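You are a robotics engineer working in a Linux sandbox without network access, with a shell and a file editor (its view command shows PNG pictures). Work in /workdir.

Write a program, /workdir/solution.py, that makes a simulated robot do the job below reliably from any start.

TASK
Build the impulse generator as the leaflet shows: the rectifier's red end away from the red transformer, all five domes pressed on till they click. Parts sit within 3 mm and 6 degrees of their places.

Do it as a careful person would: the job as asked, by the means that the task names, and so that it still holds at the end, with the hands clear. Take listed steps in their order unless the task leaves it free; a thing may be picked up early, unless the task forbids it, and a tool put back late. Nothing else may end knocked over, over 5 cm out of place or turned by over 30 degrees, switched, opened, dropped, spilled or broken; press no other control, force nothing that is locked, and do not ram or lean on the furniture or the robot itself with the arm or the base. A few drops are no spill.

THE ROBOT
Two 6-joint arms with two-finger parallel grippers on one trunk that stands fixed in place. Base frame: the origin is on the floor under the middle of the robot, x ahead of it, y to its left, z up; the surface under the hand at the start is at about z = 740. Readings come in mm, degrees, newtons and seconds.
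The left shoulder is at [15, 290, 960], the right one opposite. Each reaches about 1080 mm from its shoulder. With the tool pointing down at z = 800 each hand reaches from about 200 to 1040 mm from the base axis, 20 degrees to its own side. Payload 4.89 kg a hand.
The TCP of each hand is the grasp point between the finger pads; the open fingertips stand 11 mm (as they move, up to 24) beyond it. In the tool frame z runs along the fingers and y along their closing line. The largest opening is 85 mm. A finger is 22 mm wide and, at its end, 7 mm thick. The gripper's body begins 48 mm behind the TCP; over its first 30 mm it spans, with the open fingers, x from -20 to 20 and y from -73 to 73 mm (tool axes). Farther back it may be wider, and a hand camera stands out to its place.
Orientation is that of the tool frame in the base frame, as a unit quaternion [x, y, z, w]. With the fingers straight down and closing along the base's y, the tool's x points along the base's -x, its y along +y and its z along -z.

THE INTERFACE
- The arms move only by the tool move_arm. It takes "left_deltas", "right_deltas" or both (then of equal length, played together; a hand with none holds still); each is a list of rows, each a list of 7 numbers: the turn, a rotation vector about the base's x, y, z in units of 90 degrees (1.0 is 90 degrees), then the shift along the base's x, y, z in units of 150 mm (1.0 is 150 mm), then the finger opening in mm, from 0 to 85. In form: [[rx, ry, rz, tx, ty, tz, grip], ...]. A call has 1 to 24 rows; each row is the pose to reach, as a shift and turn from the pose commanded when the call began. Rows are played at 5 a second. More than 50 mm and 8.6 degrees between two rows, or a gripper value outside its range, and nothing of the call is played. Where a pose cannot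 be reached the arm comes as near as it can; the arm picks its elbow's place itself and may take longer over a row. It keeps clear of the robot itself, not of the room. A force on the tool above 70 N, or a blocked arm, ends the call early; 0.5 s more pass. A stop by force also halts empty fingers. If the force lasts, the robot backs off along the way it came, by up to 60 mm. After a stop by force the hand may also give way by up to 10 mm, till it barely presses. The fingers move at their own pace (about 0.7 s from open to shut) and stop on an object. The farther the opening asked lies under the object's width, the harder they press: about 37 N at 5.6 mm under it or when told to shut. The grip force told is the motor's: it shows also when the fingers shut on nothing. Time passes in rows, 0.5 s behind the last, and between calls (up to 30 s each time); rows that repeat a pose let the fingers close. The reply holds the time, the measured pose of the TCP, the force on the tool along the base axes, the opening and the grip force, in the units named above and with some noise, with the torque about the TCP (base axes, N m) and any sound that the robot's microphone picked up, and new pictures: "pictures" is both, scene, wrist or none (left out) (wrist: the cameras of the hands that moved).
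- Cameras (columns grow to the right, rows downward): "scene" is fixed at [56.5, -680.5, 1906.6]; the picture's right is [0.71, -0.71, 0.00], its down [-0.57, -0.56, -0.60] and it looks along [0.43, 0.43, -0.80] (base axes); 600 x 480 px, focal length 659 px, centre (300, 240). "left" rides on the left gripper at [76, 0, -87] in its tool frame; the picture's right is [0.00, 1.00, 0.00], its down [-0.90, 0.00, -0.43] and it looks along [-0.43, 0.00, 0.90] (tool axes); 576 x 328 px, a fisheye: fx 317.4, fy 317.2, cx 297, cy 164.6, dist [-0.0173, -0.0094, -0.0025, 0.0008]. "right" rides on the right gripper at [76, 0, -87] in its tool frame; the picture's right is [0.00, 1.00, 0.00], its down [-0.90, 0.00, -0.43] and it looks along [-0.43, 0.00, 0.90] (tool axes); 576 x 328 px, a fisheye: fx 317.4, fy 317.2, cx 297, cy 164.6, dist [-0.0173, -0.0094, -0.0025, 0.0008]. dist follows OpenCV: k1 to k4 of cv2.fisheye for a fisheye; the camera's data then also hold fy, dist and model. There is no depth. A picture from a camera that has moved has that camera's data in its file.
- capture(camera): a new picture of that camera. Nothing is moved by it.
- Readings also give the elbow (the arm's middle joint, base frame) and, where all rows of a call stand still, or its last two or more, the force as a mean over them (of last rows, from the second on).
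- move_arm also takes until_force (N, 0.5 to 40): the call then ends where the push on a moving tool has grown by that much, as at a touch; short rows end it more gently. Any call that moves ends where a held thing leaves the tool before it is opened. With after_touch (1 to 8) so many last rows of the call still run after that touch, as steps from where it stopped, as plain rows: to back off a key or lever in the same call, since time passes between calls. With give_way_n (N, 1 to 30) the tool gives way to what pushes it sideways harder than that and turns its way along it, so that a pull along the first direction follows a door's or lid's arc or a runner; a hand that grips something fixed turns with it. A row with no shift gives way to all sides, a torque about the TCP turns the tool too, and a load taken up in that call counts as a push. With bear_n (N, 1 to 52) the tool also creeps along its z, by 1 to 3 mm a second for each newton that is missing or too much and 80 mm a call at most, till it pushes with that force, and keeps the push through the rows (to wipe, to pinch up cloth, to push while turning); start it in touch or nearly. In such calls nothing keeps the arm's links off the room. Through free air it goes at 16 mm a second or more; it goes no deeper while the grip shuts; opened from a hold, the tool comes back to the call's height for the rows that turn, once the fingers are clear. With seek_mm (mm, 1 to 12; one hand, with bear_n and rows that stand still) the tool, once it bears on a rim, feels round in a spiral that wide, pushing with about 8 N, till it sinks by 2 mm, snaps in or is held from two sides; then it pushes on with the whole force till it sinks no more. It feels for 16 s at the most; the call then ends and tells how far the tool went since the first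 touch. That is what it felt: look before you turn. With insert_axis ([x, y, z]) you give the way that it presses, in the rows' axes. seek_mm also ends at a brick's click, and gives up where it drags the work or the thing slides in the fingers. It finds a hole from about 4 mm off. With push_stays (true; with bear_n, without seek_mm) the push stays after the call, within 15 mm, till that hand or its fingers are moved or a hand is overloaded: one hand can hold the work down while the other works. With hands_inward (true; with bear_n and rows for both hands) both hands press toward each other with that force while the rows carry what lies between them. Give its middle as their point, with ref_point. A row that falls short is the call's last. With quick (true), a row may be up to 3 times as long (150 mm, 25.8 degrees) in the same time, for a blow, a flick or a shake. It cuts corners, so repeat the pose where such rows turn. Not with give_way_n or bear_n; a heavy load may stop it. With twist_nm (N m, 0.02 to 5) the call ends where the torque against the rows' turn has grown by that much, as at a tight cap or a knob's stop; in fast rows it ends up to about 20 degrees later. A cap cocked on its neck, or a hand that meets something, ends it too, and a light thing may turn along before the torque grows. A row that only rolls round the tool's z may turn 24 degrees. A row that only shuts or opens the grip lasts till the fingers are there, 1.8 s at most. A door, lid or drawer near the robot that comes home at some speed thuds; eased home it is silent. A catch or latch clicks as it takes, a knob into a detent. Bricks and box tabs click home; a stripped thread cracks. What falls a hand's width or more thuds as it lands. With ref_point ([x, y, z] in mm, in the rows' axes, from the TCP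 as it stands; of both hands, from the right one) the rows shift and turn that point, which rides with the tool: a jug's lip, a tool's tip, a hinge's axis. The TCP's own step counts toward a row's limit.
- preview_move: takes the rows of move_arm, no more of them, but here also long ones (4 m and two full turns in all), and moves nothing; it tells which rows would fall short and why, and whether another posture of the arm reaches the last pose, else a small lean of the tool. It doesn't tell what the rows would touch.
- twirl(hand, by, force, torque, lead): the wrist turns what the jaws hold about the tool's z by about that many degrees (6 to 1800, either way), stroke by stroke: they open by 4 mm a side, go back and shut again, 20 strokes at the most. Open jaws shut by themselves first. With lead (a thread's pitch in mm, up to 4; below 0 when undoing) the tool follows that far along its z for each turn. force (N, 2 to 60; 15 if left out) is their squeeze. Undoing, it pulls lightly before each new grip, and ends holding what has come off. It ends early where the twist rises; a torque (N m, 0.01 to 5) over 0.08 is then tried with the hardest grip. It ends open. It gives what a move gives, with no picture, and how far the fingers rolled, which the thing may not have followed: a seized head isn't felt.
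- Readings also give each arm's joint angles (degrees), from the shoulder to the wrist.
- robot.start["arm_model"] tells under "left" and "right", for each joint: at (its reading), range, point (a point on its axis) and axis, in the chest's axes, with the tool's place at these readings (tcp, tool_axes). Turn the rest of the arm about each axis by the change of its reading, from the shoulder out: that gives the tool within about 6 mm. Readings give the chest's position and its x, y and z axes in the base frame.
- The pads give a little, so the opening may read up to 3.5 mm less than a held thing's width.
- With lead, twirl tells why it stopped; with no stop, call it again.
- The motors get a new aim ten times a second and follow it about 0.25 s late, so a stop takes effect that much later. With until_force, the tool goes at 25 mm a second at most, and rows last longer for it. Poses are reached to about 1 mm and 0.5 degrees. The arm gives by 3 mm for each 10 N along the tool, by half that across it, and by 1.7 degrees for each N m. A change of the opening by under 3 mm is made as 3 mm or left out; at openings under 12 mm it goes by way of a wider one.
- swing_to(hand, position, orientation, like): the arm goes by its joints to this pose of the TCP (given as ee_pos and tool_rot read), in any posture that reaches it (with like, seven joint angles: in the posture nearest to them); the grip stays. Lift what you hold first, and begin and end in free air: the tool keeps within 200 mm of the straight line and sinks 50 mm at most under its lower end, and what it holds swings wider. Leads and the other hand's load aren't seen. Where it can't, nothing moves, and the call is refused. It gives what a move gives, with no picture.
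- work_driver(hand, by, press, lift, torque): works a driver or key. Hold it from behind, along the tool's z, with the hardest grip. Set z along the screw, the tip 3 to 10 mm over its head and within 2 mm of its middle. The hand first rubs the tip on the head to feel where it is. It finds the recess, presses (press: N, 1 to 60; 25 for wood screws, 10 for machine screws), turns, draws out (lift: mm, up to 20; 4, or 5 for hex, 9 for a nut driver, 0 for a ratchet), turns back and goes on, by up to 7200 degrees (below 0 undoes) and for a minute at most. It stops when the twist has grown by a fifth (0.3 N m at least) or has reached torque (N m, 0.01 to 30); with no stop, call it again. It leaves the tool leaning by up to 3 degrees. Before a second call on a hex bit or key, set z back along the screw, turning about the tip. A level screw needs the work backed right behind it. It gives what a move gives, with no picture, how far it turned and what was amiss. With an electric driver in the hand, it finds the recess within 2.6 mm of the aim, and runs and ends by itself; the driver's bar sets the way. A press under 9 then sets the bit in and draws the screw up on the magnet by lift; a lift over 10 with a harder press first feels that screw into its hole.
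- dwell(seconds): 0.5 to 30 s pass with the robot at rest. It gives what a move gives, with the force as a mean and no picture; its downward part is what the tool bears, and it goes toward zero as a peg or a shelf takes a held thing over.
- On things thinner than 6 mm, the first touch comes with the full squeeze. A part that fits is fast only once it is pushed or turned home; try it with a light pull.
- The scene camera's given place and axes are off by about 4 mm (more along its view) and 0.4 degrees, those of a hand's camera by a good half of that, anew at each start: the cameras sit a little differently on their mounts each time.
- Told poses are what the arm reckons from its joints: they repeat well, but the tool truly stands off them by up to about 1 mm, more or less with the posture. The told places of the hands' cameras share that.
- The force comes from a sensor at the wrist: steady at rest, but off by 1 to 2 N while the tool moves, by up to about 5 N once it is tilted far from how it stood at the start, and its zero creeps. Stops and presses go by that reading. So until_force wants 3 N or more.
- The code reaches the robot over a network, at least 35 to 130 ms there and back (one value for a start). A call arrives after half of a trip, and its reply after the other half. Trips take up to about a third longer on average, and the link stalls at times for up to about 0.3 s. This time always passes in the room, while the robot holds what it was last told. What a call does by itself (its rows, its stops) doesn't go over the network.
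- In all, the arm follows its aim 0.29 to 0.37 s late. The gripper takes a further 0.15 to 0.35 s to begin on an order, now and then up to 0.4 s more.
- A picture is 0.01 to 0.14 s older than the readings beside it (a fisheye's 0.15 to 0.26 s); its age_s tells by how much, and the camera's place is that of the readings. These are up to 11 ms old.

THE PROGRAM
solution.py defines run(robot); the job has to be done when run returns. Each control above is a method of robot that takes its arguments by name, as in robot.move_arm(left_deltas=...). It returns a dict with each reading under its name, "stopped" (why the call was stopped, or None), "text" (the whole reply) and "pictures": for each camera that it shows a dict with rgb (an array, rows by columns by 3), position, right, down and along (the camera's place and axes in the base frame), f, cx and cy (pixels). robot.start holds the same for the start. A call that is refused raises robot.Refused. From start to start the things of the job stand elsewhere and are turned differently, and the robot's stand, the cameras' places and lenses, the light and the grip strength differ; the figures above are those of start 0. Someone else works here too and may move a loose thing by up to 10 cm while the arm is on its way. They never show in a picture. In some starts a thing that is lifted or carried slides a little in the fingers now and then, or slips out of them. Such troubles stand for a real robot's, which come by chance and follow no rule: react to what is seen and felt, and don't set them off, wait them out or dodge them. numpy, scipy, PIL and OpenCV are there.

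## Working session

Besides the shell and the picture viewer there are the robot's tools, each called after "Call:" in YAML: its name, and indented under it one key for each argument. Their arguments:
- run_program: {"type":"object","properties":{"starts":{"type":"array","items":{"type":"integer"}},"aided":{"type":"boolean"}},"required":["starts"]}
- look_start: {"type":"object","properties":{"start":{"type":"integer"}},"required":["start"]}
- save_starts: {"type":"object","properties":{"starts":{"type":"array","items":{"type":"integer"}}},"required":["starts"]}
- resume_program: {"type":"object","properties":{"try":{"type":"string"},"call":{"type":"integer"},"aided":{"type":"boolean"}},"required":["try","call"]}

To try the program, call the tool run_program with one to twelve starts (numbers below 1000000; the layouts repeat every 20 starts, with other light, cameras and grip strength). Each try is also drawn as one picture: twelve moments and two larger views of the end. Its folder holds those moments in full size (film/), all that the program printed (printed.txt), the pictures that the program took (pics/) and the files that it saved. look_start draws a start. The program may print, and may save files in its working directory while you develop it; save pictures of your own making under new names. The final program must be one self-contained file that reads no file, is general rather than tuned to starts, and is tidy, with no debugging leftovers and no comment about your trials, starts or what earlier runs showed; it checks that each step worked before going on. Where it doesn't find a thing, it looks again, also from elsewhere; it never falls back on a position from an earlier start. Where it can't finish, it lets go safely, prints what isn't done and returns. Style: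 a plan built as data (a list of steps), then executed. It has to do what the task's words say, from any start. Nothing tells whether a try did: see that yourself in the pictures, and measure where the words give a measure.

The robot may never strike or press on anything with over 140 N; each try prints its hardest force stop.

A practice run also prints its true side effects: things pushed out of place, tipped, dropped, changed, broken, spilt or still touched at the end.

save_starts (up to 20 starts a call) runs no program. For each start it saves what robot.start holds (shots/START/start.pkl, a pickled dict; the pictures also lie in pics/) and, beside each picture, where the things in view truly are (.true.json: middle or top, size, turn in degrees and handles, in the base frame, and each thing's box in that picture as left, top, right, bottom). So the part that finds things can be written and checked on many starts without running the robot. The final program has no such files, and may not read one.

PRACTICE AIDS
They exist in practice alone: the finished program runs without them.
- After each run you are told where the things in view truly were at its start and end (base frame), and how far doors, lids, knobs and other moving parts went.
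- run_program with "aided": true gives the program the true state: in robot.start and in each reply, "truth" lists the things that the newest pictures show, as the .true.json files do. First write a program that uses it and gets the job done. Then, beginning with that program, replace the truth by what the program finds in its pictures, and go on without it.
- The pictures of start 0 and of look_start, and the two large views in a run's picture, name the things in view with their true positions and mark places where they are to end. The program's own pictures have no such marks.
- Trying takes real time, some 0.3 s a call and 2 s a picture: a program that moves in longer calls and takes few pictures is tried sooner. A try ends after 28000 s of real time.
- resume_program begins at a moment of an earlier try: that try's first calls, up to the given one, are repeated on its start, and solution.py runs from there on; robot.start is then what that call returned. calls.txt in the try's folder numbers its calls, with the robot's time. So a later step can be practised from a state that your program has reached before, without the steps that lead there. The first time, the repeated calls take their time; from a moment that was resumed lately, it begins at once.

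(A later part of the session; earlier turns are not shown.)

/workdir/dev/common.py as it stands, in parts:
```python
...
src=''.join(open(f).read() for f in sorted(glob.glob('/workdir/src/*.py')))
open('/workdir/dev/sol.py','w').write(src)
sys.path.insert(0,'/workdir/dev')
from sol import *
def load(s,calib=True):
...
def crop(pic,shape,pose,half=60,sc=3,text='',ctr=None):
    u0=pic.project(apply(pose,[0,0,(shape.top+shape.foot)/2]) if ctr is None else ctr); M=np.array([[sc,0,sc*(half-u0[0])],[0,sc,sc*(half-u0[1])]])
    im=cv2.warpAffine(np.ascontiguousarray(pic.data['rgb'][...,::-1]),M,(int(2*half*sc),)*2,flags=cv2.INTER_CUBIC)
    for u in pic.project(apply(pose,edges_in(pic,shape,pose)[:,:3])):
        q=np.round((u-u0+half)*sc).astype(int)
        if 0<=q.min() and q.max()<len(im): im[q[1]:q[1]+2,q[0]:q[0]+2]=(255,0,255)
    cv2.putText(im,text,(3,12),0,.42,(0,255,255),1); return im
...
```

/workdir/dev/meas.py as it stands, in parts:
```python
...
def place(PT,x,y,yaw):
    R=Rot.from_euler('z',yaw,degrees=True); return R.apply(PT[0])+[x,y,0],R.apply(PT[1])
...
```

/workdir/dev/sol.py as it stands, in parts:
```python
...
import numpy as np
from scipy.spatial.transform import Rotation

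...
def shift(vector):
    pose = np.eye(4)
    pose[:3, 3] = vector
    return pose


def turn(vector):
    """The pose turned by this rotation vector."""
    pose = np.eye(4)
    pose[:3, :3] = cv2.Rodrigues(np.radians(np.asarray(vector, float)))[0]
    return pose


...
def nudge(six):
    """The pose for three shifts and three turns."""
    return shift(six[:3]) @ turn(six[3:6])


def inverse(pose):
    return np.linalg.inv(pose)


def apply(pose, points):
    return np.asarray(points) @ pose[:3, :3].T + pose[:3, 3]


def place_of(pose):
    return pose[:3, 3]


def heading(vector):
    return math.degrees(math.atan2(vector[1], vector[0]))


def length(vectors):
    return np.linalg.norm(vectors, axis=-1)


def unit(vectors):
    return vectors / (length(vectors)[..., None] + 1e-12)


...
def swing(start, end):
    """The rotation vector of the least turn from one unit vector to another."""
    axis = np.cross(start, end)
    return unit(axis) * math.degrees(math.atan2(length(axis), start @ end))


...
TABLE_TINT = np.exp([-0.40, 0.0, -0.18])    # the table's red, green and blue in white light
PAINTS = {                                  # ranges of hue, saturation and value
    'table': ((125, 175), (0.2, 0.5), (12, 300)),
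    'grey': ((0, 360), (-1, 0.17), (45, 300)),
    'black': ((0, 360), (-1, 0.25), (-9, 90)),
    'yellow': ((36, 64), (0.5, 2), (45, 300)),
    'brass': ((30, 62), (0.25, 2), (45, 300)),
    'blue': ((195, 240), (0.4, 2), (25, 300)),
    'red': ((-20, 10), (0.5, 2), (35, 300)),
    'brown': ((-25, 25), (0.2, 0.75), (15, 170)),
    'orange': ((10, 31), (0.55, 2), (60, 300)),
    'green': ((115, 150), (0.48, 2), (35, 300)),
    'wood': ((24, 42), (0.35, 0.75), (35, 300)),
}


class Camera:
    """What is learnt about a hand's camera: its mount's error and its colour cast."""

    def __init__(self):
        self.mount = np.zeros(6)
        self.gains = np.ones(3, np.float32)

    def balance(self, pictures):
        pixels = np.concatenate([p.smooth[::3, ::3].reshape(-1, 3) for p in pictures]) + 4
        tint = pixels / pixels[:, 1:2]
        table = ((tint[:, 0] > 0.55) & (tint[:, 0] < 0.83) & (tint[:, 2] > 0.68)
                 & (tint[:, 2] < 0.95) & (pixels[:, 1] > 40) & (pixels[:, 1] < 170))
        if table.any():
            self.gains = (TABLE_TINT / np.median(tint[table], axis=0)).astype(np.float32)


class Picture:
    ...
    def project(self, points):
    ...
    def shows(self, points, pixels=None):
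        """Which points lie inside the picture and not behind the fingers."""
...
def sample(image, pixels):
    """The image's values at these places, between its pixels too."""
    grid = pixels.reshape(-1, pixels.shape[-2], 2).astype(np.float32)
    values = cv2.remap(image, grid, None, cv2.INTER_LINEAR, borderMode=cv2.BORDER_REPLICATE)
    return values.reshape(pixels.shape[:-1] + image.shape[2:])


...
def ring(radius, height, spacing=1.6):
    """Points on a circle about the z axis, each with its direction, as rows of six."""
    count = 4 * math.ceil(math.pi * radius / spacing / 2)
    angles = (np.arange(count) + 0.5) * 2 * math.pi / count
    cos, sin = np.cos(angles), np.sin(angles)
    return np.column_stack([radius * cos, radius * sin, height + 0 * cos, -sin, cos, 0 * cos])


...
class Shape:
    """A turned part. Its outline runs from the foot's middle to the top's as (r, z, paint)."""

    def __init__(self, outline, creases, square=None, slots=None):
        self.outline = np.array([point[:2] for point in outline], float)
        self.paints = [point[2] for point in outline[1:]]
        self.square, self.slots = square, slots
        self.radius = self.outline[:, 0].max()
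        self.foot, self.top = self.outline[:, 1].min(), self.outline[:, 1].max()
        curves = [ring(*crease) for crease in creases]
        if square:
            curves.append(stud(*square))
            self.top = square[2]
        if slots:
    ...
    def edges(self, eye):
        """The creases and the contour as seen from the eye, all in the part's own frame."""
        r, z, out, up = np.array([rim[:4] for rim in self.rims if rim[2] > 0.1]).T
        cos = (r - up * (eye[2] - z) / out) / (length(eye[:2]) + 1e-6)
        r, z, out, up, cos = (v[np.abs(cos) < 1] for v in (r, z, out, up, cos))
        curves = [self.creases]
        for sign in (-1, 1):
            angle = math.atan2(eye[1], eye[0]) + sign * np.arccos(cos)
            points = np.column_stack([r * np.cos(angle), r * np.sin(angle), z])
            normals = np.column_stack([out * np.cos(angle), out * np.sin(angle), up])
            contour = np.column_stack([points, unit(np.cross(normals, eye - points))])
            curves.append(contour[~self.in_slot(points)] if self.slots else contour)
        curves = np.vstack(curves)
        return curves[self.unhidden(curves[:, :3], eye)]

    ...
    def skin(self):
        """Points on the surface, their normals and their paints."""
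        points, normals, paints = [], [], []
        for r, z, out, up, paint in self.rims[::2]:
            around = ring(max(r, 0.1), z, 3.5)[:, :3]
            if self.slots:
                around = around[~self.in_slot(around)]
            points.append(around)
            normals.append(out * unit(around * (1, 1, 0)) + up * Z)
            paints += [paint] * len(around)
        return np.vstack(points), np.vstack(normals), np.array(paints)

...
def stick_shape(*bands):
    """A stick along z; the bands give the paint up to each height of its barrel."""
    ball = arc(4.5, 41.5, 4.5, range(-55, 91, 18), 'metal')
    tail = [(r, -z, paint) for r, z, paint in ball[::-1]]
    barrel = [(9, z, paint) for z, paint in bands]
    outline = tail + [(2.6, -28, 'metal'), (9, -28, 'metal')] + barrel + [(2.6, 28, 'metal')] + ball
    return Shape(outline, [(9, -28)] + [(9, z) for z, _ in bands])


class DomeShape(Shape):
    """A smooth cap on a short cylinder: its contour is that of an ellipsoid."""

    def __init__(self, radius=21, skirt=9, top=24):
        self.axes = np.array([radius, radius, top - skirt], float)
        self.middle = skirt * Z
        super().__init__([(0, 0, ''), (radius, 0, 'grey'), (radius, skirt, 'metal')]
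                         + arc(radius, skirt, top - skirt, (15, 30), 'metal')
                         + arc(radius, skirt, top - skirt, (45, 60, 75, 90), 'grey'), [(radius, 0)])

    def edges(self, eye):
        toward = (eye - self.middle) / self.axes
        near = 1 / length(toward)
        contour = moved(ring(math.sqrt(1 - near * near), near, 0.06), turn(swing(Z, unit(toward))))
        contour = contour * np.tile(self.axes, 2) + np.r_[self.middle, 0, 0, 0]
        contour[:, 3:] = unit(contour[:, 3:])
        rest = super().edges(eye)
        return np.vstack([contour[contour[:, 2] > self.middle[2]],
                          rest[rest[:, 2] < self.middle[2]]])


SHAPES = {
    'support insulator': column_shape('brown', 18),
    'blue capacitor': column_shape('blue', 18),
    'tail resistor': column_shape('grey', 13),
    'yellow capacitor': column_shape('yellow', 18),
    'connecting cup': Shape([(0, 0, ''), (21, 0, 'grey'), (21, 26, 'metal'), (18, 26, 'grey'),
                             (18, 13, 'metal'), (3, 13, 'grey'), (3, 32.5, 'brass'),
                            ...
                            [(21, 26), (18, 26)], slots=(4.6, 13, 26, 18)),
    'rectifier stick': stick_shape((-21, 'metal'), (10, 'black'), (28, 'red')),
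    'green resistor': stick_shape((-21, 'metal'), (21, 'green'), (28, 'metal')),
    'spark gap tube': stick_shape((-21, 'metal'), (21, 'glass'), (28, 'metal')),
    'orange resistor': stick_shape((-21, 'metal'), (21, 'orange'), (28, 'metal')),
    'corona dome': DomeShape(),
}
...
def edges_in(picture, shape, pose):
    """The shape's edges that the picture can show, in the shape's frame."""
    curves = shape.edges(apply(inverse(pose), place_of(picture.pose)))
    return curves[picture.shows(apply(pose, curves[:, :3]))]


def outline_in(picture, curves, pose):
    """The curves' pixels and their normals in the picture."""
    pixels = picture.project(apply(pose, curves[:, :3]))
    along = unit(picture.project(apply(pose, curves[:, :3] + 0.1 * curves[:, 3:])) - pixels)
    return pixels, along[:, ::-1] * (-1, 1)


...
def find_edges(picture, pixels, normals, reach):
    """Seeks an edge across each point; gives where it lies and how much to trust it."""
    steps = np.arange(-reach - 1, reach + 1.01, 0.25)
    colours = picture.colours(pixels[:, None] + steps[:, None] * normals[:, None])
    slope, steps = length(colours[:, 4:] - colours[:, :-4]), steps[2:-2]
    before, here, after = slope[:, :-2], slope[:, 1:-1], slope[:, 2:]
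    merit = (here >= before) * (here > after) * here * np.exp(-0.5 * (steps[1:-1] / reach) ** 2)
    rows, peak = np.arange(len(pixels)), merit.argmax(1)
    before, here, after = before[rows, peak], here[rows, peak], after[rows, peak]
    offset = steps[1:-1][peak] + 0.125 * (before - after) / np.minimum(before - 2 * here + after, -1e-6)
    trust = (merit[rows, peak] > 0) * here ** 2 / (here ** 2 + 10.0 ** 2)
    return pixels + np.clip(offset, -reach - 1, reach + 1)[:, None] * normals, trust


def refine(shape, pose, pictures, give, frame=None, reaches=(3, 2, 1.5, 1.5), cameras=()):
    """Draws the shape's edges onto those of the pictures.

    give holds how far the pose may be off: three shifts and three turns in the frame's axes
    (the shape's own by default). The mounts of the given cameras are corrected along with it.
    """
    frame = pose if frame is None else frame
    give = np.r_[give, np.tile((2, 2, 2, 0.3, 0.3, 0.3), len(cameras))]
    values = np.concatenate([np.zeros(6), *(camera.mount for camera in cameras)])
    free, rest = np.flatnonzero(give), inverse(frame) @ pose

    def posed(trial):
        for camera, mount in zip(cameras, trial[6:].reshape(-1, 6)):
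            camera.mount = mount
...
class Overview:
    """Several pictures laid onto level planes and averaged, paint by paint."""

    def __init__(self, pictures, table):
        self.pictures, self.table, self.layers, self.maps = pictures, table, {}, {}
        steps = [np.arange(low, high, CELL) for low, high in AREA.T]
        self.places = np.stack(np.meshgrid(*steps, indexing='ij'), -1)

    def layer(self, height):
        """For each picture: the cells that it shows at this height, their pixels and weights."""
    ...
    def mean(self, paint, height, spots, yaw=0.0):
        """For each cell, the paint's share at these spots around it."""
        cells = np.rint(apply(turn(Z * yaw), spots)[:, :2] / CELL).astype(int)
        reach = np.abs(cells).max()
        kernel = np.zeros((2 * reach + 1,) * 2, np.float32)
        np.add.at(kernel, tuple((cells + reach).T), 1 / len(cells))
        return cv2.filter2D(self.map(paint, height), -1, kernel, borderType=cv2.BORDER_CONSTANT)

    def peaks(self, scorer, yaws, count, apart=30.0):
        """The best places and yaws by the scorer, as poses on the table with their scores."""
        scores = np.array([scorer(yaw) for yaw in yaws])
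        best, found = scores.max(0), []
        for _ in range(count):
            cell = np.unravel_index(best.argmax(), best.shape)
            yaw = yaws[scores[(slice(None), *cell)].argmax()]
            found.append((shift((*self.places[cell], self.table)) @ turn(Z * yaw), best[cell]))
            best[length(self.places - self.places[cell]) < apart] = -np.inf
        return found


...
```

View /workdir/pics/m.png

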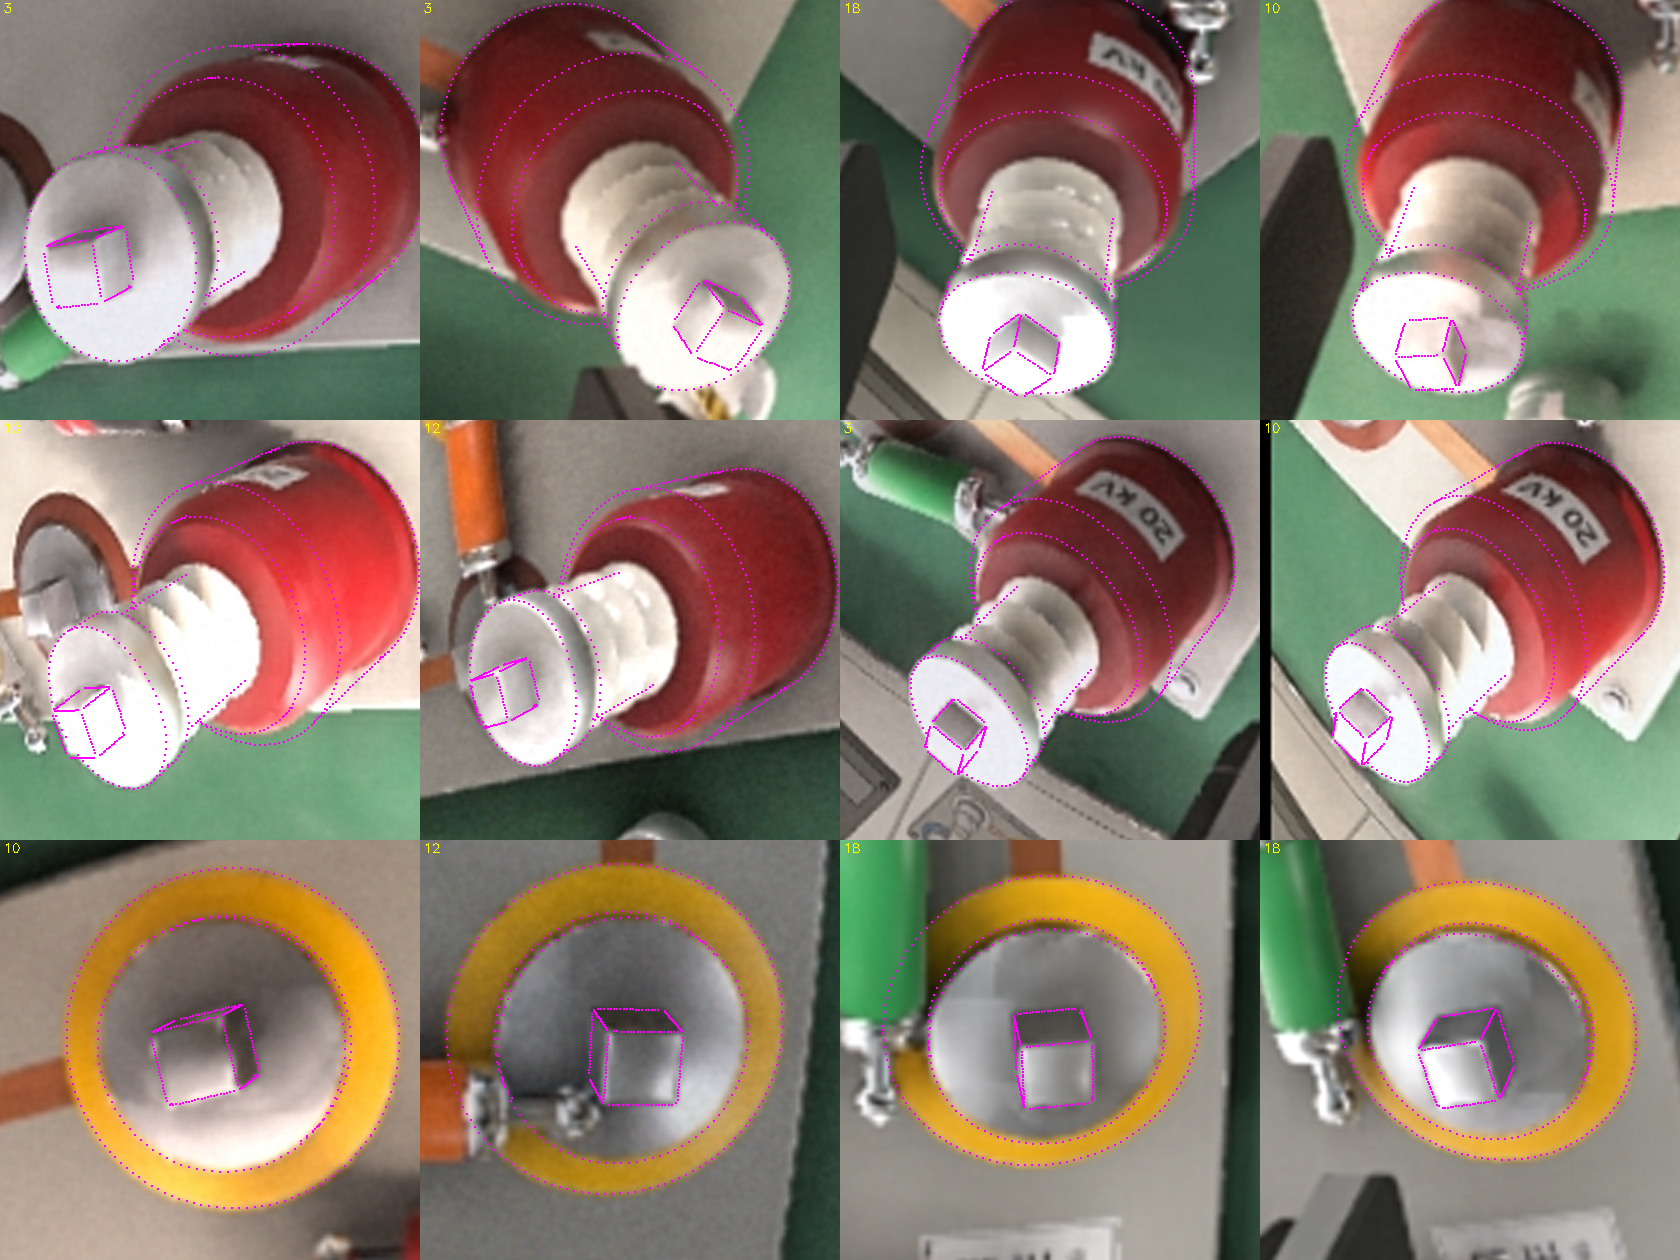

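```bash
cd /workdir && python - <<'E'
import re
s=open('src/10_picture.py').read()
a=s.index("PAINTS = {"); b=s.index("class Camera")
s=s[:a]+'''PAINTS = {                                  # ranges of hue, saturation and value
    'table': ((125, 175), (0.19, 0.55), (12, 300)),
    'grey': ((0, 360), (-1, 0.17), (45, 300)),
    'black': ((0, 360), (-1, 0.2), (-9, 105)),
    'yellow': ((35, 64), (0.45, 2), (45, 300)),
    'brass': ((30, 62), (0.19, 0.68), (45, 300)),
    'blue': ((195, 240), (0.35, 2), (25, 300)),
    'red': ((-20, 9), (0.4, 2), (35, 300)),
    'brown': ((-25, 20), (0.13, 0.75), (15, 190)),
    'orange': ((10, 27), (0.45, 2), (60, 300)),
    'green': ((120, 143), (0.38, 2), (35, 300)),
    'wood': ((20, 42), (0.33, 0.75), (35, 300)),
}


'''+s[b:]
open('src/10_picture.py','w').write(s)
E
cat > src/20_shapes.py <<'E'
# ------------------------------------------------------------------ the kit

def ring(radius, height, spacing=1.6):
    """Points on a circle about the z axis, each with its direction, as rows of six."""
    count = 4 * math.ceil(math.pi * radius / spacing / 2)
    angles = (np.arange(count) + 0.5) * 2 * math.pi / count
    cos, sin = np.cos(angles), np.sin(angles)
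    return np.column_stack([radius * cos, radius * sin, height + 0 * cos, -sin, cos, 0 * cos])


def line(start, end, spacing=1.6, margin=0.0):
    start, end = np.array(start, float), np.array(end, float)
    way, span = unit(end - start), length(end - start) - 2 * margin
    count = math.ceil(span / spacing)
    steps = margin + (np.arange(count) + 0.5) * span / count
    return np.column_stack([start + steps[:, None] * way, np.tile(way, (count, 1))])


def frame_of(half_x, half_y, height, spacing):
    corners = [(half_x * a, half_y * b, height) for a, b in ((1, 1), (-1, 1), (-1, -1), (1, -1))]
    return np.vstack([line(corners[k - 1], corners[k], spacing, 4) for k in range(4)])


def block(low, high, spacing):
    """Points that fill a box, its faces included."""
    steps = [np.linspace(a, b, math.ceil((b - a) / spacing) + 1) for a, b in zip(low, high)]
    return np.array(list(itertools.product(*steps)))


def moved(curve, pose):
    return np.column_stack([apply(pose, curve[:, :3]), curve[:, 3:] @ pose[:3, :3].T])


def fourfold(*curves):
    return np.vstack([moved(curve, turn(Z * 90 * k)) for curve in curves for k in range(4)])


def arc(radius, middle, half_height, angles, paint):
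    return [(radius * math.cos(math.radians(a)), middle + half_height * math.sin(math.radians(a)),
             paint) for a in angles]


class Shape:
    """A turned part. Its outline runs from the foot's middle to the top's as (r, z, paint).

    It may have a square stud (half width, foot, top), four slots (half width, floor, rim,
    inner radius) and another shape that shows through it.
    """

    def __init__(self, outline, creases, square=None, slots=None, inside=None):
        self.outline = np.array([point[:2] for point in outline], float)
        self.square, self.slots, self.inside = square, slots, inside
        self.radius = self.outline[:, 0].max()
        self.foot, self.top = self.outline[:, 1].min(), self.outline[:, 1].max()
        curves = [np.zeros((0, 6))] + [ring(*crease) for crease in creases]
        if square:
            half, foot, self.top = square
            curves.append(fourfold(line((half, -half, self.top), (half, half, self.top), 0.6, 0.7),
                                   line((half, -half, foot), (half, half, foot), 0.6, 0.7),
                                   line((half, half, foot), (half, half, self.top), 0.6, 0.7)))
        if slots:
            half, floor, rim, inner = slots
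            near, far = (math.sqrt(r * r - half * half) for r in (inner, self.radius))
            curves = [curve[~self.in_slot(curve[:, :3], 0.5)] for curve in curves]
            for side in (-half, half):
                curves.append(fourfold(line((near, side, rim), (far, side, rim), 0.4, 0.5),
                                       line((near, side, floor), (near, side, rim), 1.2, 1),
                                       line((far, side, floor), (far, side, rim), 1.2, 1)))
        self.creases = np.vstack(curves)
        self.middle = Z * (self.foot + self.top) / 2
        section = np.zeros((int(4 * (self.top - self.foot)) + 9, int(4 * self.radius) + 9), np.uint8)
        cv2.fillPoly(section, [np.rint(4 * (self.outline - (0, self.foot - 1))).astype(int)], 1)
        self.section = cv2.erode(section, np.ones((5, 5), np.uint8))
        pieces = [(line((*start[:2], 0), (*end[:2], 0)), end[2])
                  for start, end in zip(outline, outline[1:])]
        self.rims = np.vstack([piece[:, [0, 1, 4, 3]] * (1, 1, 1, -1) for piece, _ in pieces])
        self.rim_paints = [paint for piece, paint in pieces for _ in piece]

    def in_slot(self, points, margin=0.0):
        half, floor, _, inner = self.slots
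        across = np.abs(points[..., :2])
        return ((across.min(-1) < half + margin) & (across.max(-1) > inner / 2)
                & (points[..., 2] > floor - margin))

    def contains(self, points):
        rows = np.clip(np.rint(4 * (points[..., 2] - self.foot + 1)), 0, len(self.section) - 1)
        columns = np.minimum(np.rint(4 * length(points[..., :2])), self.section.shape[1] - 1)
        solid = self.section[rows.astype(int), columns.astype(int)] > 0
        if self.slots:
            solid &= ~self.in_slot(points, 0.4)
        if self.square:
            half, foot, top = self.square
            solid |= ((np.abs(points[..., :2]).max(-1) < half - 0.3)
                      & (points[..., 2] > foot - 1) & (points[..., 2] < top - 0.3))
        return solid

    def unhidden(self, points, eye):
        """Which of the shape's own points the eye sees."""
        steps = np.geomspace(1, 90, 36)[:, None, None]
        return ~self.contains(points + steps * unit(eye - points)).any(0)

    def hides(self, points, eye):
        """Which points lie behind the cylinder round the shape."""
        rays = eye - points + 1e-6
        ends = (np.array([[self.foot], [self.outline[:, 1].max()]]) - points[:, 2]) / rays[:, 2]
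        enter, leave = np.maximum(ends.min(0), 0), np.minimum(ends.max(0), 1)
        share = np.clip(-(points * rays)[:, :2].sum(1) / length(rays[:, :2]) ** 2, enter, leave)
        return (enter < leave) & (length((points + share[:, None] * rays)[:, :2]) < self.radius + 1)

    def edges(self, eye):
        """The creases and the contour as seen from the eye, all in the part's own frame."""
        r, z, out, up = self.rims[self.rims[:, 2] > 0.1].T
        cos = (r - up * (eye[2] - z) / out) / (length(eye[:2]) + 1e-6)
        r, z, out, up, cos = (v[np.abs(cos) < 1] for v in (r, z, out, up, cos))
        curves = [self.creases]
        for sign in (-1, 1):
            angle = math.atan2(eye[1], eye[0]) + sign * np.arccos(cos)
            points = np.column_stack([r * np.cos(angle), r * np.sin(angle), z])
            normals = np.column_stack([out * np.cos(angle), out * np.sin(angle), up])
            contour = np.column_stack([points, unit(np.cross(normals, eye - points))])
            curves.append(contour[~self.in_slot(points)] if self.slots else contour)
        curves = np.vstack(curves)
        curves = curves[self.unhidden(curves[:, :3], eye)]
        return np.vstack([curves, self.inside.edges(eye)]) if self.inside else curves

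    @cached_property
    def skin(self):
        """Points on the surface, their normals and their paints."""
        points, normals, paints = [], [], []
        for (r, z, out, up), paint in zip(self.rims[::2], self.rim_paints[::2]):
            around = ring(max(r, 0.1), z, 3.5)[:, :3]
            if self.slots:
                around = around[~self.in_slot(around)]
            points.append(around)
            normals.append(out * unit(around * (1, 1, 0)) + up * Z)
            paints += [paint] * len(around)
        return np.vstack(points), np.vstack(normals), np.array(paints)

    @cached_property
    def hull(self):
        return np.vstack([self.skin[0], self.creases[::2, :3]])

    def patches(self, eye):
        """The painted surface points that face the eye, and their paints."""
        points, normals, paints = self.skin
        facing = ((normals * unit(eye - points)).sum(1) > 0.45) & (paints != '')
        facing[facing] = self.unhidden(points[facing], eye)
        both = [(points[facing], paints[facing])] + ([self.inside.patches(eye)] if self.inside else [])
        return tuple(np.concatenate(lists) for lists in zip(*both))


class DomeShape(Shape):
    """A smooth cap on a short cylinder: its contour is that of an ellipsoid."""

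    def __init__(self, radius=21, skirt=9, top=24):
        self.axes, self.centre = np.array([radius, radius, top - skirt], float), skirt * Z
        super().__init__([(0, 0, ''), (radius, 0, 'grey'), (radius, skirt, '')]
                         + arc(radius, skirt, top - skirt, (15, 30), '')
                         + arc(radius, skirt, top - skirt, (45, 60, 75, 90), 'grey'), [(radius, 0)])

    def edges(self, eye):
        toward = (eye - self.centre) / self.axes
        near = 1 / length(toward)
        contour = moved(ring(math.sqrt(1 - near * near), near, 0.06), turn(swing(Z, unit(toward))))
        contour = contour * np.tile(self.axes, 2) + np.r_[self.centre, 0, 0, 0]
        contour[:, 3:] = unit(contour[:, 3:])
        rest = super().edges(eye)
        return np.vstack([contour[contour[:, 2] > self.centre[2]],
                          rest[rest[:, 2] < self.centre[2]]])


class Board:
    """A flat-sided thing: a rim that shows on the sides away from the eye, marks and a hull."""

    def __init__(self, rim, marks, hull):
        self.rim, self.marks, self.hull = rim, np.vstack([np.zeros((0, 6)), *marks]), hull

    def edges(self, eye):
        outward = np.cross(self.rim[:, 3:], Z)
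        return np.vstack([self.marks, self.rim[((eye - self.rim[:, :3]) * outward).sum(1) < 0]])

    def hides(self, points, eye):
        return np.zeros(len(points), bool)


def column_shape(paint, radius):
    outline = [(0, 0, ''), (20, 0, 'grey'), (20, 18, ''), (radius, 18, ''), (radius, 76, paint),
               (17, 76, ''), (17.1, 84, ''), (0, 84, 'grey')]
    return Shape(outline, [(20, 0), (20.2, 18), (17, 76), (17.1, 84)], square=(4.9, 84, 94))


def stick_shape(*bands, inside=None):
    """A stick along z; the bands give the paint up to each height of its barrel."""
    ball = arc(4.5, 41.5, 4.5, range(-55, 91, 18), 'grey')
    tail = [(r, -z, paint) for r, z, paint in ball[::-1]]
    barrel = [(9, z, paint) for z, paint in bands]
    outline = tail + [(2.6, -27.7, ''), (9, -27.7, '')] + barrel + [(2.6, 27.7, '')] + ball
    return Shape(outline, [(9, -27.7)] + [(9, z) for z, _ in bands], inside=inside)


# The plate's frame lies in the middle of its top face.
PLATE_HALF, PLATE_THICK = (95, 150), 14
POSTS = {'red': (50, 105), 'brown': (50, 0), 'blue': (50, -105),
         'white': (-55, -105), 'yellow': (-55, 0)}
TRACKS = [('red', 'brown'), ('brown', 'blue'), ('blue', 'white'), ('white', 'yellow')]


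def post(colour, height=0.0):
    return np.array([*POSTS[colour], height], float)


def plate_shape():
    marks = [moved(ring(33, 0.3, 2.5), shift(post(colour))) for colour in list(POSTS)[1:]]
    for first, second in TRACKS:
        side = 4.5 * np.cross(Z, unit(post(second) - post(first)))
        marks += [line(post(first, 0.2) + sign * side, post(second, 0.2) + sign * side, 2.5, 36)
                  for sign in (-1, 1)]
    x, y = PLATE_HALF
    return Board(frame_of(x, y, 0, 6), marks, block((-x, -y, 0), (x, y, 0), 4))


def rack_shape():
    rails = [block((-95, side - 3.5, 12), (95, side + 3.5, 28), 4) for side in (-35, 35)]
    return Board(frame_of(95, 55, 8, 4), [], np.vstack([block((-95, -55, 8), (95, 55, 8), 4), *rails]))


def leaflet_shape(half=210, run=143, rise=265):
    """A tent; its frame lies in the middle of the front foot. The hull has a margin."""
    corners = [(0, -half, 0), (0, half, 0), (run, half, rise), (run, -half, rise)]
    shares = np.linspace(0, 1, 34)
    face = [block((run * s - 10, -half - 30, rise * s), (run * s - 10, half + 30, rise * s), 9)
            for s in shares]
    sides = [block((run * s, y, rise * s), (run * (2 - s), y, rise * s), 9)
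             for s in shares for y in (-half - 30, half + 30)]
    return Board(np.zeros((0, 6)), [line(corners[k - 1], corners[k], 5, 4) for k in range(4)],
                 np.vstack(face + sides))


SPARK_BALLS = Shape([point for middle in (-8, 8)
                     for point in arc(5, middle, 5, range(-90, 91, 30), 'brass')], [])
SHAPES = {
    'plate': plate_shape(),
    'rack': rack_shape(),
    'leaflet': leaflet_shape(),
    'socket': Shape([(0, 0, ''), (24, 0, ''), (24, 6, ''), (0, 6, 'grey')],
                    [(33, 0.3), (24, 6)], square=(6.7, 6, 20.5)),
    'transformer': Shape([(0, 0, ''), (32, 0, ''), (32, 4, ''), (30, 4, ''), (30, 42, 'red'),
                          (25, 48, 'red'), (15, 48, 'red'), (15, 82, ''), (17, 82, ''),
                          (17.1, 90, ''), (0, 90, 'grey')],
                         [(17, 82), (17.1, 90)], square=(4.9, 90, 100)),
    'support insulator': column_shape('brown', 18),
    'blue capacitor': column_shape('blue', 18),
    'tail resistor': column_shape('grey', 13),
    'yellow capacitor': column_shape('yellow', 18),
    'connecting cup': Shape([(0, 0, ''), (21, 0, 'grey'), (21.1, 26, ''), (17.8, 26, 'grey'),
                             (17.8, 13, ''), (2.9, 13, 'grey'), (2.9, 32.5, 'brass'),
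                             (1.8, 34, 'brass'), (0, 34, 'brass')],
                            [(21.2, 26), (17.8, 26)], slots=(4.6, 13, 26, 17.8)),
    'rectifier stick': stick_shape((-21, 'grey'), (10, 'black'), (27.7, 'red')),
    'green resistor': stick_shape((-21, 'grey'), (21, 'green'), (27.7, 'grey')),
    'spark gap tube': stick_shape((-21, 'grey'), (21, ''), (27.7, 'grey'), inside=SPARK_BALLS),
    'orange resistor': stick_shape((-21, 'grey'), (21, 'orange'), (27.7, 'grey')),
    'corona dome': DomeShape(),
}
COLUMNS = ('support insulator', 'blue capacitor', 'tail resistor', 'yellow capacitor')
STICKS = ('rectifier stick', 'green resistor', 'spark gap tube', 'orange resistor')
CUP, DOME = 'connecting cup', 'corona dome'


@dataclass(eq=False)
class Thing:
    name: str
    pose: np.ndarray

    @property
    def shape(self):
        return SHAPES[self.name]

    @property
    def middle(self):
        return apply(self.pose, self.shape.middle)

    @property
    def hull(self):
        return apply(self.pose, self.shape.hull)

    def hides(self, points, eye):
        to_own = inverse(self.pose)
        return self.shape.hides(apply(to_own, points), apply(to_own, eye))


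E
cat > src/30_fit.py <<'E'
# ------------------------------------------------------------------ fitting a shape to pictures

def grid(reach, step, axes=(X, Y)):
    steps = np.arange(-reach, reach + step / 2, step)
    return np.array(list(itertools.product(steps, repeat=len(axes)))) @ np.array(axes)


def outline_in(picture, curves, pose):
    """The curves' pixels and their normals in the picture."""
    pixels = picture.project(apply(pose, curves[:, :3]))
    along = unit(picture.project(apply(pose, curves[:, :3] + 0.1 * curves[:, 3:])) - pixels)
    return pixels, along[:, ::-1] * (-1, 1)


def find_edges(picture, pixels, normals, reach):
    """Seeks an edge across each point; gives where it lies and how much to trust it."""
    steps = np.arange(-reach - 1, reach + 1.01, 0.25)
    colours = picture.colours(pixels[:, None] + steps[:, None] * normals[:, None])
    slope, steps = length(colours[:, 4:] - colours[:, :-4]), steps[3:-3]
    before, here, after = slope[:, :-2], slope[:, 1:-1], slope[:, 2:]
    merit = (here >= before) * (here > after) * here * np.exp(-0.5 * (steps / reach) ** 2)
    rows, peak = np.arange(len(pixels)), merit.argmax(1)
    before, here, after = before[rows, peak], here[rows, peak], after[rows, peak]
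    offset = steps[peak] + 0.125 * (before - after) / np.minimum(before - 2 * here + after, -1e-6)
    trust = (merit[rows, peak] > 0) * here ** 2 / (here ** 2 + 10.0 ** 2)
    return pixels + np.clip(offset, -reach - 1, reach + 1)[:, None] * normals, trust


class Match:
    """Compares a shape with pictures, in which other things may hide it."""

    def __init__(self, shape, pictures, others=()):
        self.shape, self.pictures, self.others = shape, pictures, others

    def seen(self, picture, points):
        shown = picture.shows(points)
        for other in self.others:
            shown &= ~other.hides(points, place_of(picture.pose))
        return shown

    def curves(self, pose):
        """Each picture that shows some of the shape's edges, with these in the shape's frame."""
        for picture in self.pictures:
            curves = self.shape.edges(apply(inverse(pose), place_of(picture.pose)))
            curves = curves[self.seen(picture, apply(pose, curves[:, :3]))]
            if len(curves):
                yield picture, curves

    def edge_scores(self, pose, offsets=np.zeros((1, 3))):
        """For each shift of the pose, how well the pictures' edges follow the shape's (-1 to 1)."""
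        total, count = np.zeros(len(offsets)), 0
        for picture, curves in self.curves(pose):
            x, y = outline_in(picture, curves, pose)[1].T
            pixels = picture.project(apply(pose, curves[:, :3]) + offsets[:, None])
            grain = sample(picture.grain, pixels)
            total += grain[..., 0] @ (x * x - y * y) + grain[..., 1] @ (2 * x * y)
            count += len(curves)
        return total / max(count, 40)

    def paint_score(self, pose):
        """How well the worse half of the shape's paints is borne out (0 to 1)."""
        values = {}
        for picture in self.pictures:
            points, paints = self.shape.patches(apply(inverse(pose), place_of(picture.pose)))
            points = apply(pose, points)
            shown = self.seen(picture, points)
            for paint in set(paints[shown]):
                pixels = picture.project(points[shown & (paints == paint)])
                values.setdefault(paint, []).extend(sample(picture.paint(paint), pixels))
        shares = [np.mean(found) for found in values.values()] or [0.0]
        return (min(shares) + np.mean(shares)) / 2

    def likeness(self, pose):
        return math.sqrt(max(self.edge_scores(pose)[0], 0) * self.paint_score(pose))

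    def search(self, poses, offsets):
        """The best of these poses, each tried with all the shifts."""
        scores = np.array([self.edge_scores(pose, offsets) for pose in poses])
        which, offset = np.unravel_index(scores.argmax(), scores.shape)
        return shift(offsets[offset]) @ poses[which]

    def refine(self, pose, give, frame=None, reaches=(3, 2, 1.5, 1.5), cameras=()):
        """Draws the shape's edges onto those of the pictures.

        give holds how far the pose may be off: three shifts and three turns in the frame's axes
        (the shape's own by default). The mounts of the given cameras are corrected along with it.
        """
        frame = pose if frame is None else frame
        give = np.r_[give, np.tile((2, 2, 2, 0.3, 0.3, 0.3), len(cameras))]
        values = np.concatenate([np.zeros(6), *(camera.mount for camera in cameras)])
        free, rest = np.flatnonzero(give), inverse(frame) @ pose

        def posed(trial):
            for camera, mount in zip(cameras, trial[6:].reshape(-1, 6)):
                camera.mount = mount
            return frame @ nudge(trial) @ rest

        def misses(trial, pairs):
            now = posed(trial)
            return np.concatenate([((picture.project(apply(now, points)) - found) * normals).sum(1)
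                                   for picture, points, normals, found, _ in pairs])

        for reach in reaches:
            now, pairs = posed(values), []
            for picture, curves in self.curves(now):
                pixels, normals = outline_in(picture, curves, now)
                pairs.append((picture, curves[:, :3], normals,
                              *find_edges(picture, pixels, normals, reach)))
            if not pairs:
                break
            trust, miss = np.concatenate([pair[4] for pair in pairs]), misses(values, pairs)
            slopes = np.column_stack([misses(values + 0.01 * np.eye(len(values))[k], pairs) - miss
                                      for k in free]) / 0.01
            step, stiffness = np.zeros(len(free)), give[free] ** -2.0
            for width in np.geomspace(reach, max(reach / 4, 0.45), 6):
                weights = trust / (1 + ((miss + slopes @ step) / width) ** 2)
                step = -np.linalg.solve(slopes.T @ (weights[:, None] * slopes) + np.diag(stiffness),
                                        slopes.T @ (weights * miss) + stiffness * values[free])
            values[free] += step
        return posed(values)


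E
cat > src/40_find.py <<'E'
# ------------------------------------------------------------------ finding things

CELL = 3.0
AREA = np.array([[240.0, -700.0], [1110.0, 630.0]])     # where things may stand
TABLE = 740.0
LYING = turn(Y * 90)                                    # lays a shape's z along x


class Overview:
    """Several pictures laid onto level planes and averaged, paint by paint."""

    def __init__(self, pictures):
        self.pictures, self.layers, self.maps = pictures, {}, {}
        steps = [np.arange(low, high, CELL) for low, high in AREA.T]
        self.places = np.stack(np.meshgrid(*steps, [TABLE], indexing='ij'), -1)[:, :, 0]

    def layer(self, height):
        """For each picture, the pixels and the weights of the cells at this height."""
        if height not in self.layers:
            points, self.layers[height] = self.places + Z * height, []
            for picture in self.pictures:
                steep = unit(place_of(picture.pose) - points)[..., 2]
                cells = steep > 0.68
                pixels = np.zeros((*cells.shape, 2), np.float32)
                pixels[cells] = picture.project(points[cells])
                cells[cells] = picture.shows(points[cells], pixels[cells])
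                self.layers[height].append((pixels, (cells * steep ** 2).astype(np.float32)))
        return self.layers[height]

    def map(self, paint, height):
        if (paint, height) not in self.maps:
            layer = self.layer(height)
            total = sum(sample(picture.paint(paint), pixels) * weight
                        for picture, (pixels, weight) in zip(self.pictures, layer))
            self.maps[paint, height] = total / (sum(weight for _, weight in layer) + 1e-3)
        return self.maps[paint, height]

    def mean(self, paint, height, spots, yaw=0.0):
        """For each cell, the paint's share at these spots around it."""
        cells = np.rint(apply(turn(Z * yaw), spots)[:, :2] / CELL).astype(int)
        reach = np.abs(cells).max()
        kernel = np.zeros((2 * reach + 1,) * 2, np.float32)
        np.add.at(kernel, tuple((cells + reach).T), 1 / len(cells))
        return cv2.filter2D(self.map(paint, height), -1, kernel, borderType=cv2.BORDER_CONSTANT)

    def within(self, pose, low, high):
        """Which cells lie in a rectangle of this pose's frame."""
        local = apply(inverse(pose), self.places)[..., :2]
        return ((local > low) & (local < high)).all(-1)

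    def peaks(self, scorer, yaws, count=1, allowed=True):
        """The best places and yaws by the scorer, as poses on the table with their scores."""
        scores = np.array([scorer(yaw) for yaw in yaws])
        best, found = np.where(allowed, scores.max(0), -np.inf), []
        for _ in range(count):
            cell = np.unravel_index(best.argmax(), best.shape)
            yaw = yaws[scores[(slice(None), *cell)].argmax()]
            found.append((shift(self.places[cell]) @ turn(Z * yaw), best[cell]))
            best[length(self.places - self.places[cell]) < 22] = -np.inf
        return found

    def best_views(self, place, count=5):
        shown = [picture for picture in self.pictures if picture.shows(place[None])[0]]
        return sorted(shown, key=lambda picture: length(place_of(picture.pose) - place))[:count]


def patch(half_x, half_y, x=0.0, y=0.0, step=CELL):
    return block((x - half_x, y - half_y, 0), (x + half_x, y + half_y, 0), step)


def circle(radius, colour):
    return ring(radius, 0, CELL)[:, :3] + post(colour)


def find_plate(view):
    def scorer(yaw):
        rings = sum(view.mean(colour, 16, circle(28.5, colour), yaw)
                    for colour in ('yellow', 'blue', 'brown'))
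        return (rings + view.mean('grey', 16, patch(90, 144, step=9), yaw)
                + view.mean('red', 16, circle(20, 'red'), yaw)) / 5

    pose, score = view.peaks(scorer, np.arange(-180, 180, 4))[0]
    if score > 0.4:
        pose = Match(SHAPES['plate'], view.pictures).refine(
            shift(Z * PLATE_THICK) @ pose, (5, 5, 0, 0, 0, 3), reaches=(6, 4, 3))
        return Thing('plate', pose)


def find_rack(view):
    def scorer(yaw):
        return (view.mean('wood', 8, patch(92, 52, step=6), yaw)
                - view.mean('wood', 8, frame_of(101, 61, 0, 6)[:, :3], yaw))

    pose, score = view.peaks(scorer, np.arange(-90, 90, 4))[0]
    if score > 0.35:
        match = Match(SHAPES['rack'], view.best_views(place_of(pose)))
        return Thing('rack', match.refine(pose, (5, 5, 0, 0, 0, 3), reaches=(5, 3, 2)))


def find_leaflet(view):
    ends = np.vstack([patch(0, 9, 8, y) for y in (-228, 228)])

    def scorer(yaw):
        face = sum(view.mean('table', height, patch(0, 204, height * 143 / 265), yaw)
                   for height in (16, 88))
        return (view.mean('table', 8, patch(3, 204, -10), yaw) - face
                + view.mean('table', 16, ends, yaw) / 2
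                + view.mean('grey', 88, patch(0, 204, 88 * 143 / 265), yaw) / 2)

    pose, score = view.peaks(scorer, np.arange(-45, 46, 2))[0]
    if score > 0.9:
        match = Match(SHAPES['leaflet'], view.pictures)
        return Thing('leaflet', match.refine(pose, (5, 5, 0, 0, 0, 2), reaches=(8, 5, 3)))


def likely_places(view, shape, rest, count, allowed):
    """Where the overview has the paints that the shape shows from above when it rests so."""
    points, paints = shape.patches(apply(inverse(rest), Z * 5000))
    points, around = apply(rest, points), patch(66, 66)
    gaps = cKDTree(apply(rest, shape.hull) * (1, 1, 0)).query(around)[0]
    halo = around[(gaps > 6) & (gaps < 10)]
    groups = [(paint, 8 * round(points[paints == paint, 2].mean() / 8), points[paints == paint])
              for paint in set(paints)]

    def scorer(yaw):
        return sum(view.mean(paint, height, spots, yaw) - 0.7 * view.mean(paint, height, halo, yaw)
                   for paint, height, spots in groups) / len(groups)

    yaws = [0] if abs(rest[2, 2]) > 0.9 else np.arange(0, 360, 15)
    return [pose @ rest for pose, score in view.peaks(scorer, yaws, count, allowed) if score > 0.12]


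def fit_resting(name, pose, match, reach):
    """The pose of a part that rests within about this reach of the given pose."""
    level = shift(apply(pose, match.shape.middle))
    if name in STICKS:
        trials = [level @ turn(Z * yaw) @ inverse(level) @ pose for yaw in (-6, 0, 6)]
        pose = match.search(trials, grid(reach, 1.5))
        return match.refine(pose, (3, 3, 4, 0, 8, 5), pose @ inverse(LYING), (4, 3, 2, 1.5))
    pose = match.refine(match.search([pose], grid(reach, 1.5)), (3, 3, 0, 0, 0, 0), reaches=(3, 2))
    if name != DOME:
        pose = match.search([pose @ turn(Z * yaw) for yaw in range(-45, 45, 6)], grid(0.5, 0.5))
    return match.refine(pose, (2, 2, 0, 0, 0, 5 * (name != DOME)), reaches=(2, 1.5, 1.5))


def overlap(first, second):
    """Whether two things would have to stand in each other."""
    return any(a.shape.contains(apply(inverse(a.pose), b.hull)).mean() > 0.06
               for a, b in ((first, second), (second, first)))


def find_parts(view, wanted, plate, leaflet, standing):
    """The loose parts that the overview shows; wanted counts them by name."""
    half = np.array(PLATE_HALF)
    free = ~view.within(leaflet.pose, (-10, -215), (290, 215))
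    on_table, on_plate = ~view.within(plate.pose, -half - 10, half + 10), free
    trials = []
    for name, count in wanted.items():
        shape = SHAPES[name]
        if name in STICKS:
            rests = [(shift(Z * 10) @ LYING, free), (shift(Z * 23) @ LYING, on_plate)]
        else:
            rests = [(np.eye(4), free & on_table)]
        for rest, allowed in rests if count else ():
            for pose in likely_places(view, shape, rest, 7 if name in COLUMNS else count + 4, allowed):
                match = Match(shape, view.best_views(apply(pose, shape.middle), 4), standing)
                if match.paint_score(pose) > 0.2:
                    pose = fit_resting(name, pose, match, 3)
                    trials.append((match.likeness(pose), Thing(name, pose)))
    found = []
    find_parts.trials = trials
    for likeness, thing in sorted(trials, key=lambda trial: -trial[0]):
        if (likeness > 0.3 and sum(other.name == thing.name for other in found) < wanted[thing.name]
                and not any(overlap(thing, other) for other in found + standing)):
            thing.likeness = likeness
            found.append(thing)
    return found


E
sed -i 's/^from scipy.spatial.transform import Rotation/from scipy.spatial import cKDTree\nfrom scipy.spatial.transform import Rotation/' src/00_base.py
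python - <<'E'
s=open('/workdir/dev/common.py').read()
s=s.replace("edges_in(pic,shape,pose)[:,:3]","np.vstack([np.zeros((0,6))]+[c for _,c in Match(shape,[pic]).curves(pose)])[:,:3]")
s=s.replace("sys.path.insert","os.environ['OMP_NUM_THREADS']='1'; cv2.setNumThreads(1); np.set_printoptions(suppress=True,linewidth=200)\nsys.path.insert")
s=s.replace("open('/workdir/dev/sol.py','w').write(src)","if open('/workdir/dev/sol.py').read()!=src: open('/workdir/dev/sol.py','w').write(src)")
open('/workdir/dev/common.py','w').write(s)
E
cat > dev/t_find.py <<'E'
from common import *
W={**{n:1 for n in COLUMNS+STICKS},CUP:5,DOME:5}
for s in map(int,sys.argv[1].split(',')):
    d=load(s); t0=time.process_time(); v=Overview(d['survey']); P=find_plate(v); R=find_rack(v); L=find_leaflet(v); t1=time.process_time()
    P.pose=d['plate']
    st=[Thing('transformer' if c=='red' else 'socket',P.pose@shift(post(c))) for c in POSTS]
    F=find_parts(v,W,P,L,st); t2=time.process_time()
    print(s,'rack',R and place_of(R.pose).round(),'leaf',L and (place_of(L.pose).round(),round(heading(L.pose[:,0]))),len(F),f'{t1-t0:.0f}s {t2-t1:.0f}s')
    errs=[]
    for t in d['truth']:
        c=[f for f in F if f.name==t['name']]; e=min([length(f.middle-t['centre']) for f in c]+[999])
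        if e>3: print('   MISS',t['name'],t['centre'],round(e,1),[round(l,2) for l,f in find_parts.trials if f.name==t['name'] and length(f.middle-t['centre'])<8])
    low={}; fal={}
    for f in F: k=f.name[:4]; low[k]=min(low.get(k,9),round(f.likeness,2))
    for l,f in find_parts.trials:
        if not any(g.name==f.name and length(g.middle-f.middle)<12 for g in F): k=f.name[:4]; fal[k]=max(fal.get(k,0),round(l,2))
    print('   ',' '.join(f'{k} {low[k]:.2f}/{fal.get(k,0):.2f}' for k in sorted(low)),flush=True)
    pickle.dump(dict(plate=P,rack=R,leaflet=L,standing=st,loose=F),open(f'dev/found{s}.pkl','wb'))
E
python -c "import sys;sys.path.insert(0,'dev');import common"; export OMP_NUM_THREADS=1 OPENBLAS_NUM_THREADS=1; (python dev/t_find.py 0,1,2 > /tmp/a.txt 2>&1 & python dev/t_find.py 10,11,12 > /tmp/b.txt 2>&1; wait); cat /tmp/a.txt /tmp/b.txt
```

```text
0 rack [ 740. -341.  740.] leaf (array([ 896., -138.,  740.]), 0) 15 7s 21s
   MISS connecting cup [896.0, 208.0, 757.0] 268.7 [0.29]
   MISS connecting cup [589.0, 312.0, 757.0] 209.8 [0.58]
   MISS connecting cup [650.0, 187.0, 757.0] 101.0 [0.62]
    blue 0.73/0.36 conn 0.58/0.62 coro 0.65/0.64 gree 0.61/0.23 oran 0.48/0.23 rect 0.53/0.33 spar 0.48/0.35 supp 0.71/0.37 tail 0.71/0.60 yell 0.64/0.37
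1 rack [ 740. -389.  740.] leaf (array([ 900., -128.,  740.]), 2) 17 7s 19s
   MISS support insulator [844.0, -95.0, 787.0] 149.7 []
   MISS connecting cup [764.0, 192.0, 757.0] 113.1 [0.62]
    blue 0.78/0.41 conn 0.61/0.62 coro 0.71/0.70 gree 0.58/0.30 oran 0.63/0.31 rect 0.58/0.19 spar 0.56/0.29 supp 0.41/0.39 tail 0.77/0.59 yell 0.81/0.39
2 rack [ 640. -340.  740.] leaf (array([ 774., -122.,  740.]), 0) 17 7s 21s
   MISS connecting cup [691.0, 267.0, 757.0] 101.5 [0.46]
   MISS corona dome [875.0, -417.0, 752.0] 77.1 [0.64]
    blue 0.75/0.37 conn 0.47/0.46 coro 0.68/0.64 gree 0.55/0.29 oran 0.49/0.29 rect 0.56/0.27 spar 0.46/0.26 supp 0.71/0.38 tail 0.75/0.63 yell 0.67/0.38
10 rack [ 582. -261.  740.] leaf (array([758., -28., 740.]), -12) 16 7s 19s
   MISS connecting cup [408.0, 125.0, 757.0] 127.2 [0.57]
   MISS connecting cup [474.0, 303.0, 757.0] 70.1 [0.53]
   MISS corona dome [656.0, -154.0, 752.0] 223.8 []
    blue 0.74/0.39 conn 0.50/0.57 coro 0.65/0.62 gree 0.51/0.24 oran 0.60/0.24 rect 0.55/0.37 spar 0.41/0.28 supp 0.70/0.39 tail 0.73/0.70 yell 0.75/0.37
11 rack [ 690. -191.  740.] leaf (array([861.,  23., 740.]), 11) 17 7s 21s
   MISS connecting cup [644.0, 411.0, 757.0] 127.9 [0.6]
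   MISS corona dome [463.0, 32.0, 752.0] 172.7 []
    blue 0.72/0.41 conn 0.53/0.60 coro 0.71/0.74 gree 0.56/0.26 oran 0.65/0.26 rect 0.64/0.23 spar 0.44/0.31 supp 0.70/0.41 tail 0.77/0.62 yell 0.80/0.39
12 rack [ 722. -237.  740.] leaf (array([838., -10., 740.]), -1) 17 7s 21s
   MISS connecting cup [512.0, 141.0, 757.0] 104.7 [0.64]
   MISS corona dome [443.0, -146.0, 752.0] 105.3 []
    blue 0.78/0.40 conn 0.64/0.64 coro 0.73/0.71 gree 0.64/0.25 oran 0.60/0.25 rect 0.65/0.26 spar 0.53/0.33 supp 0.72/0.40 tail 0.75/0.58 yell 0.79/0.39
```

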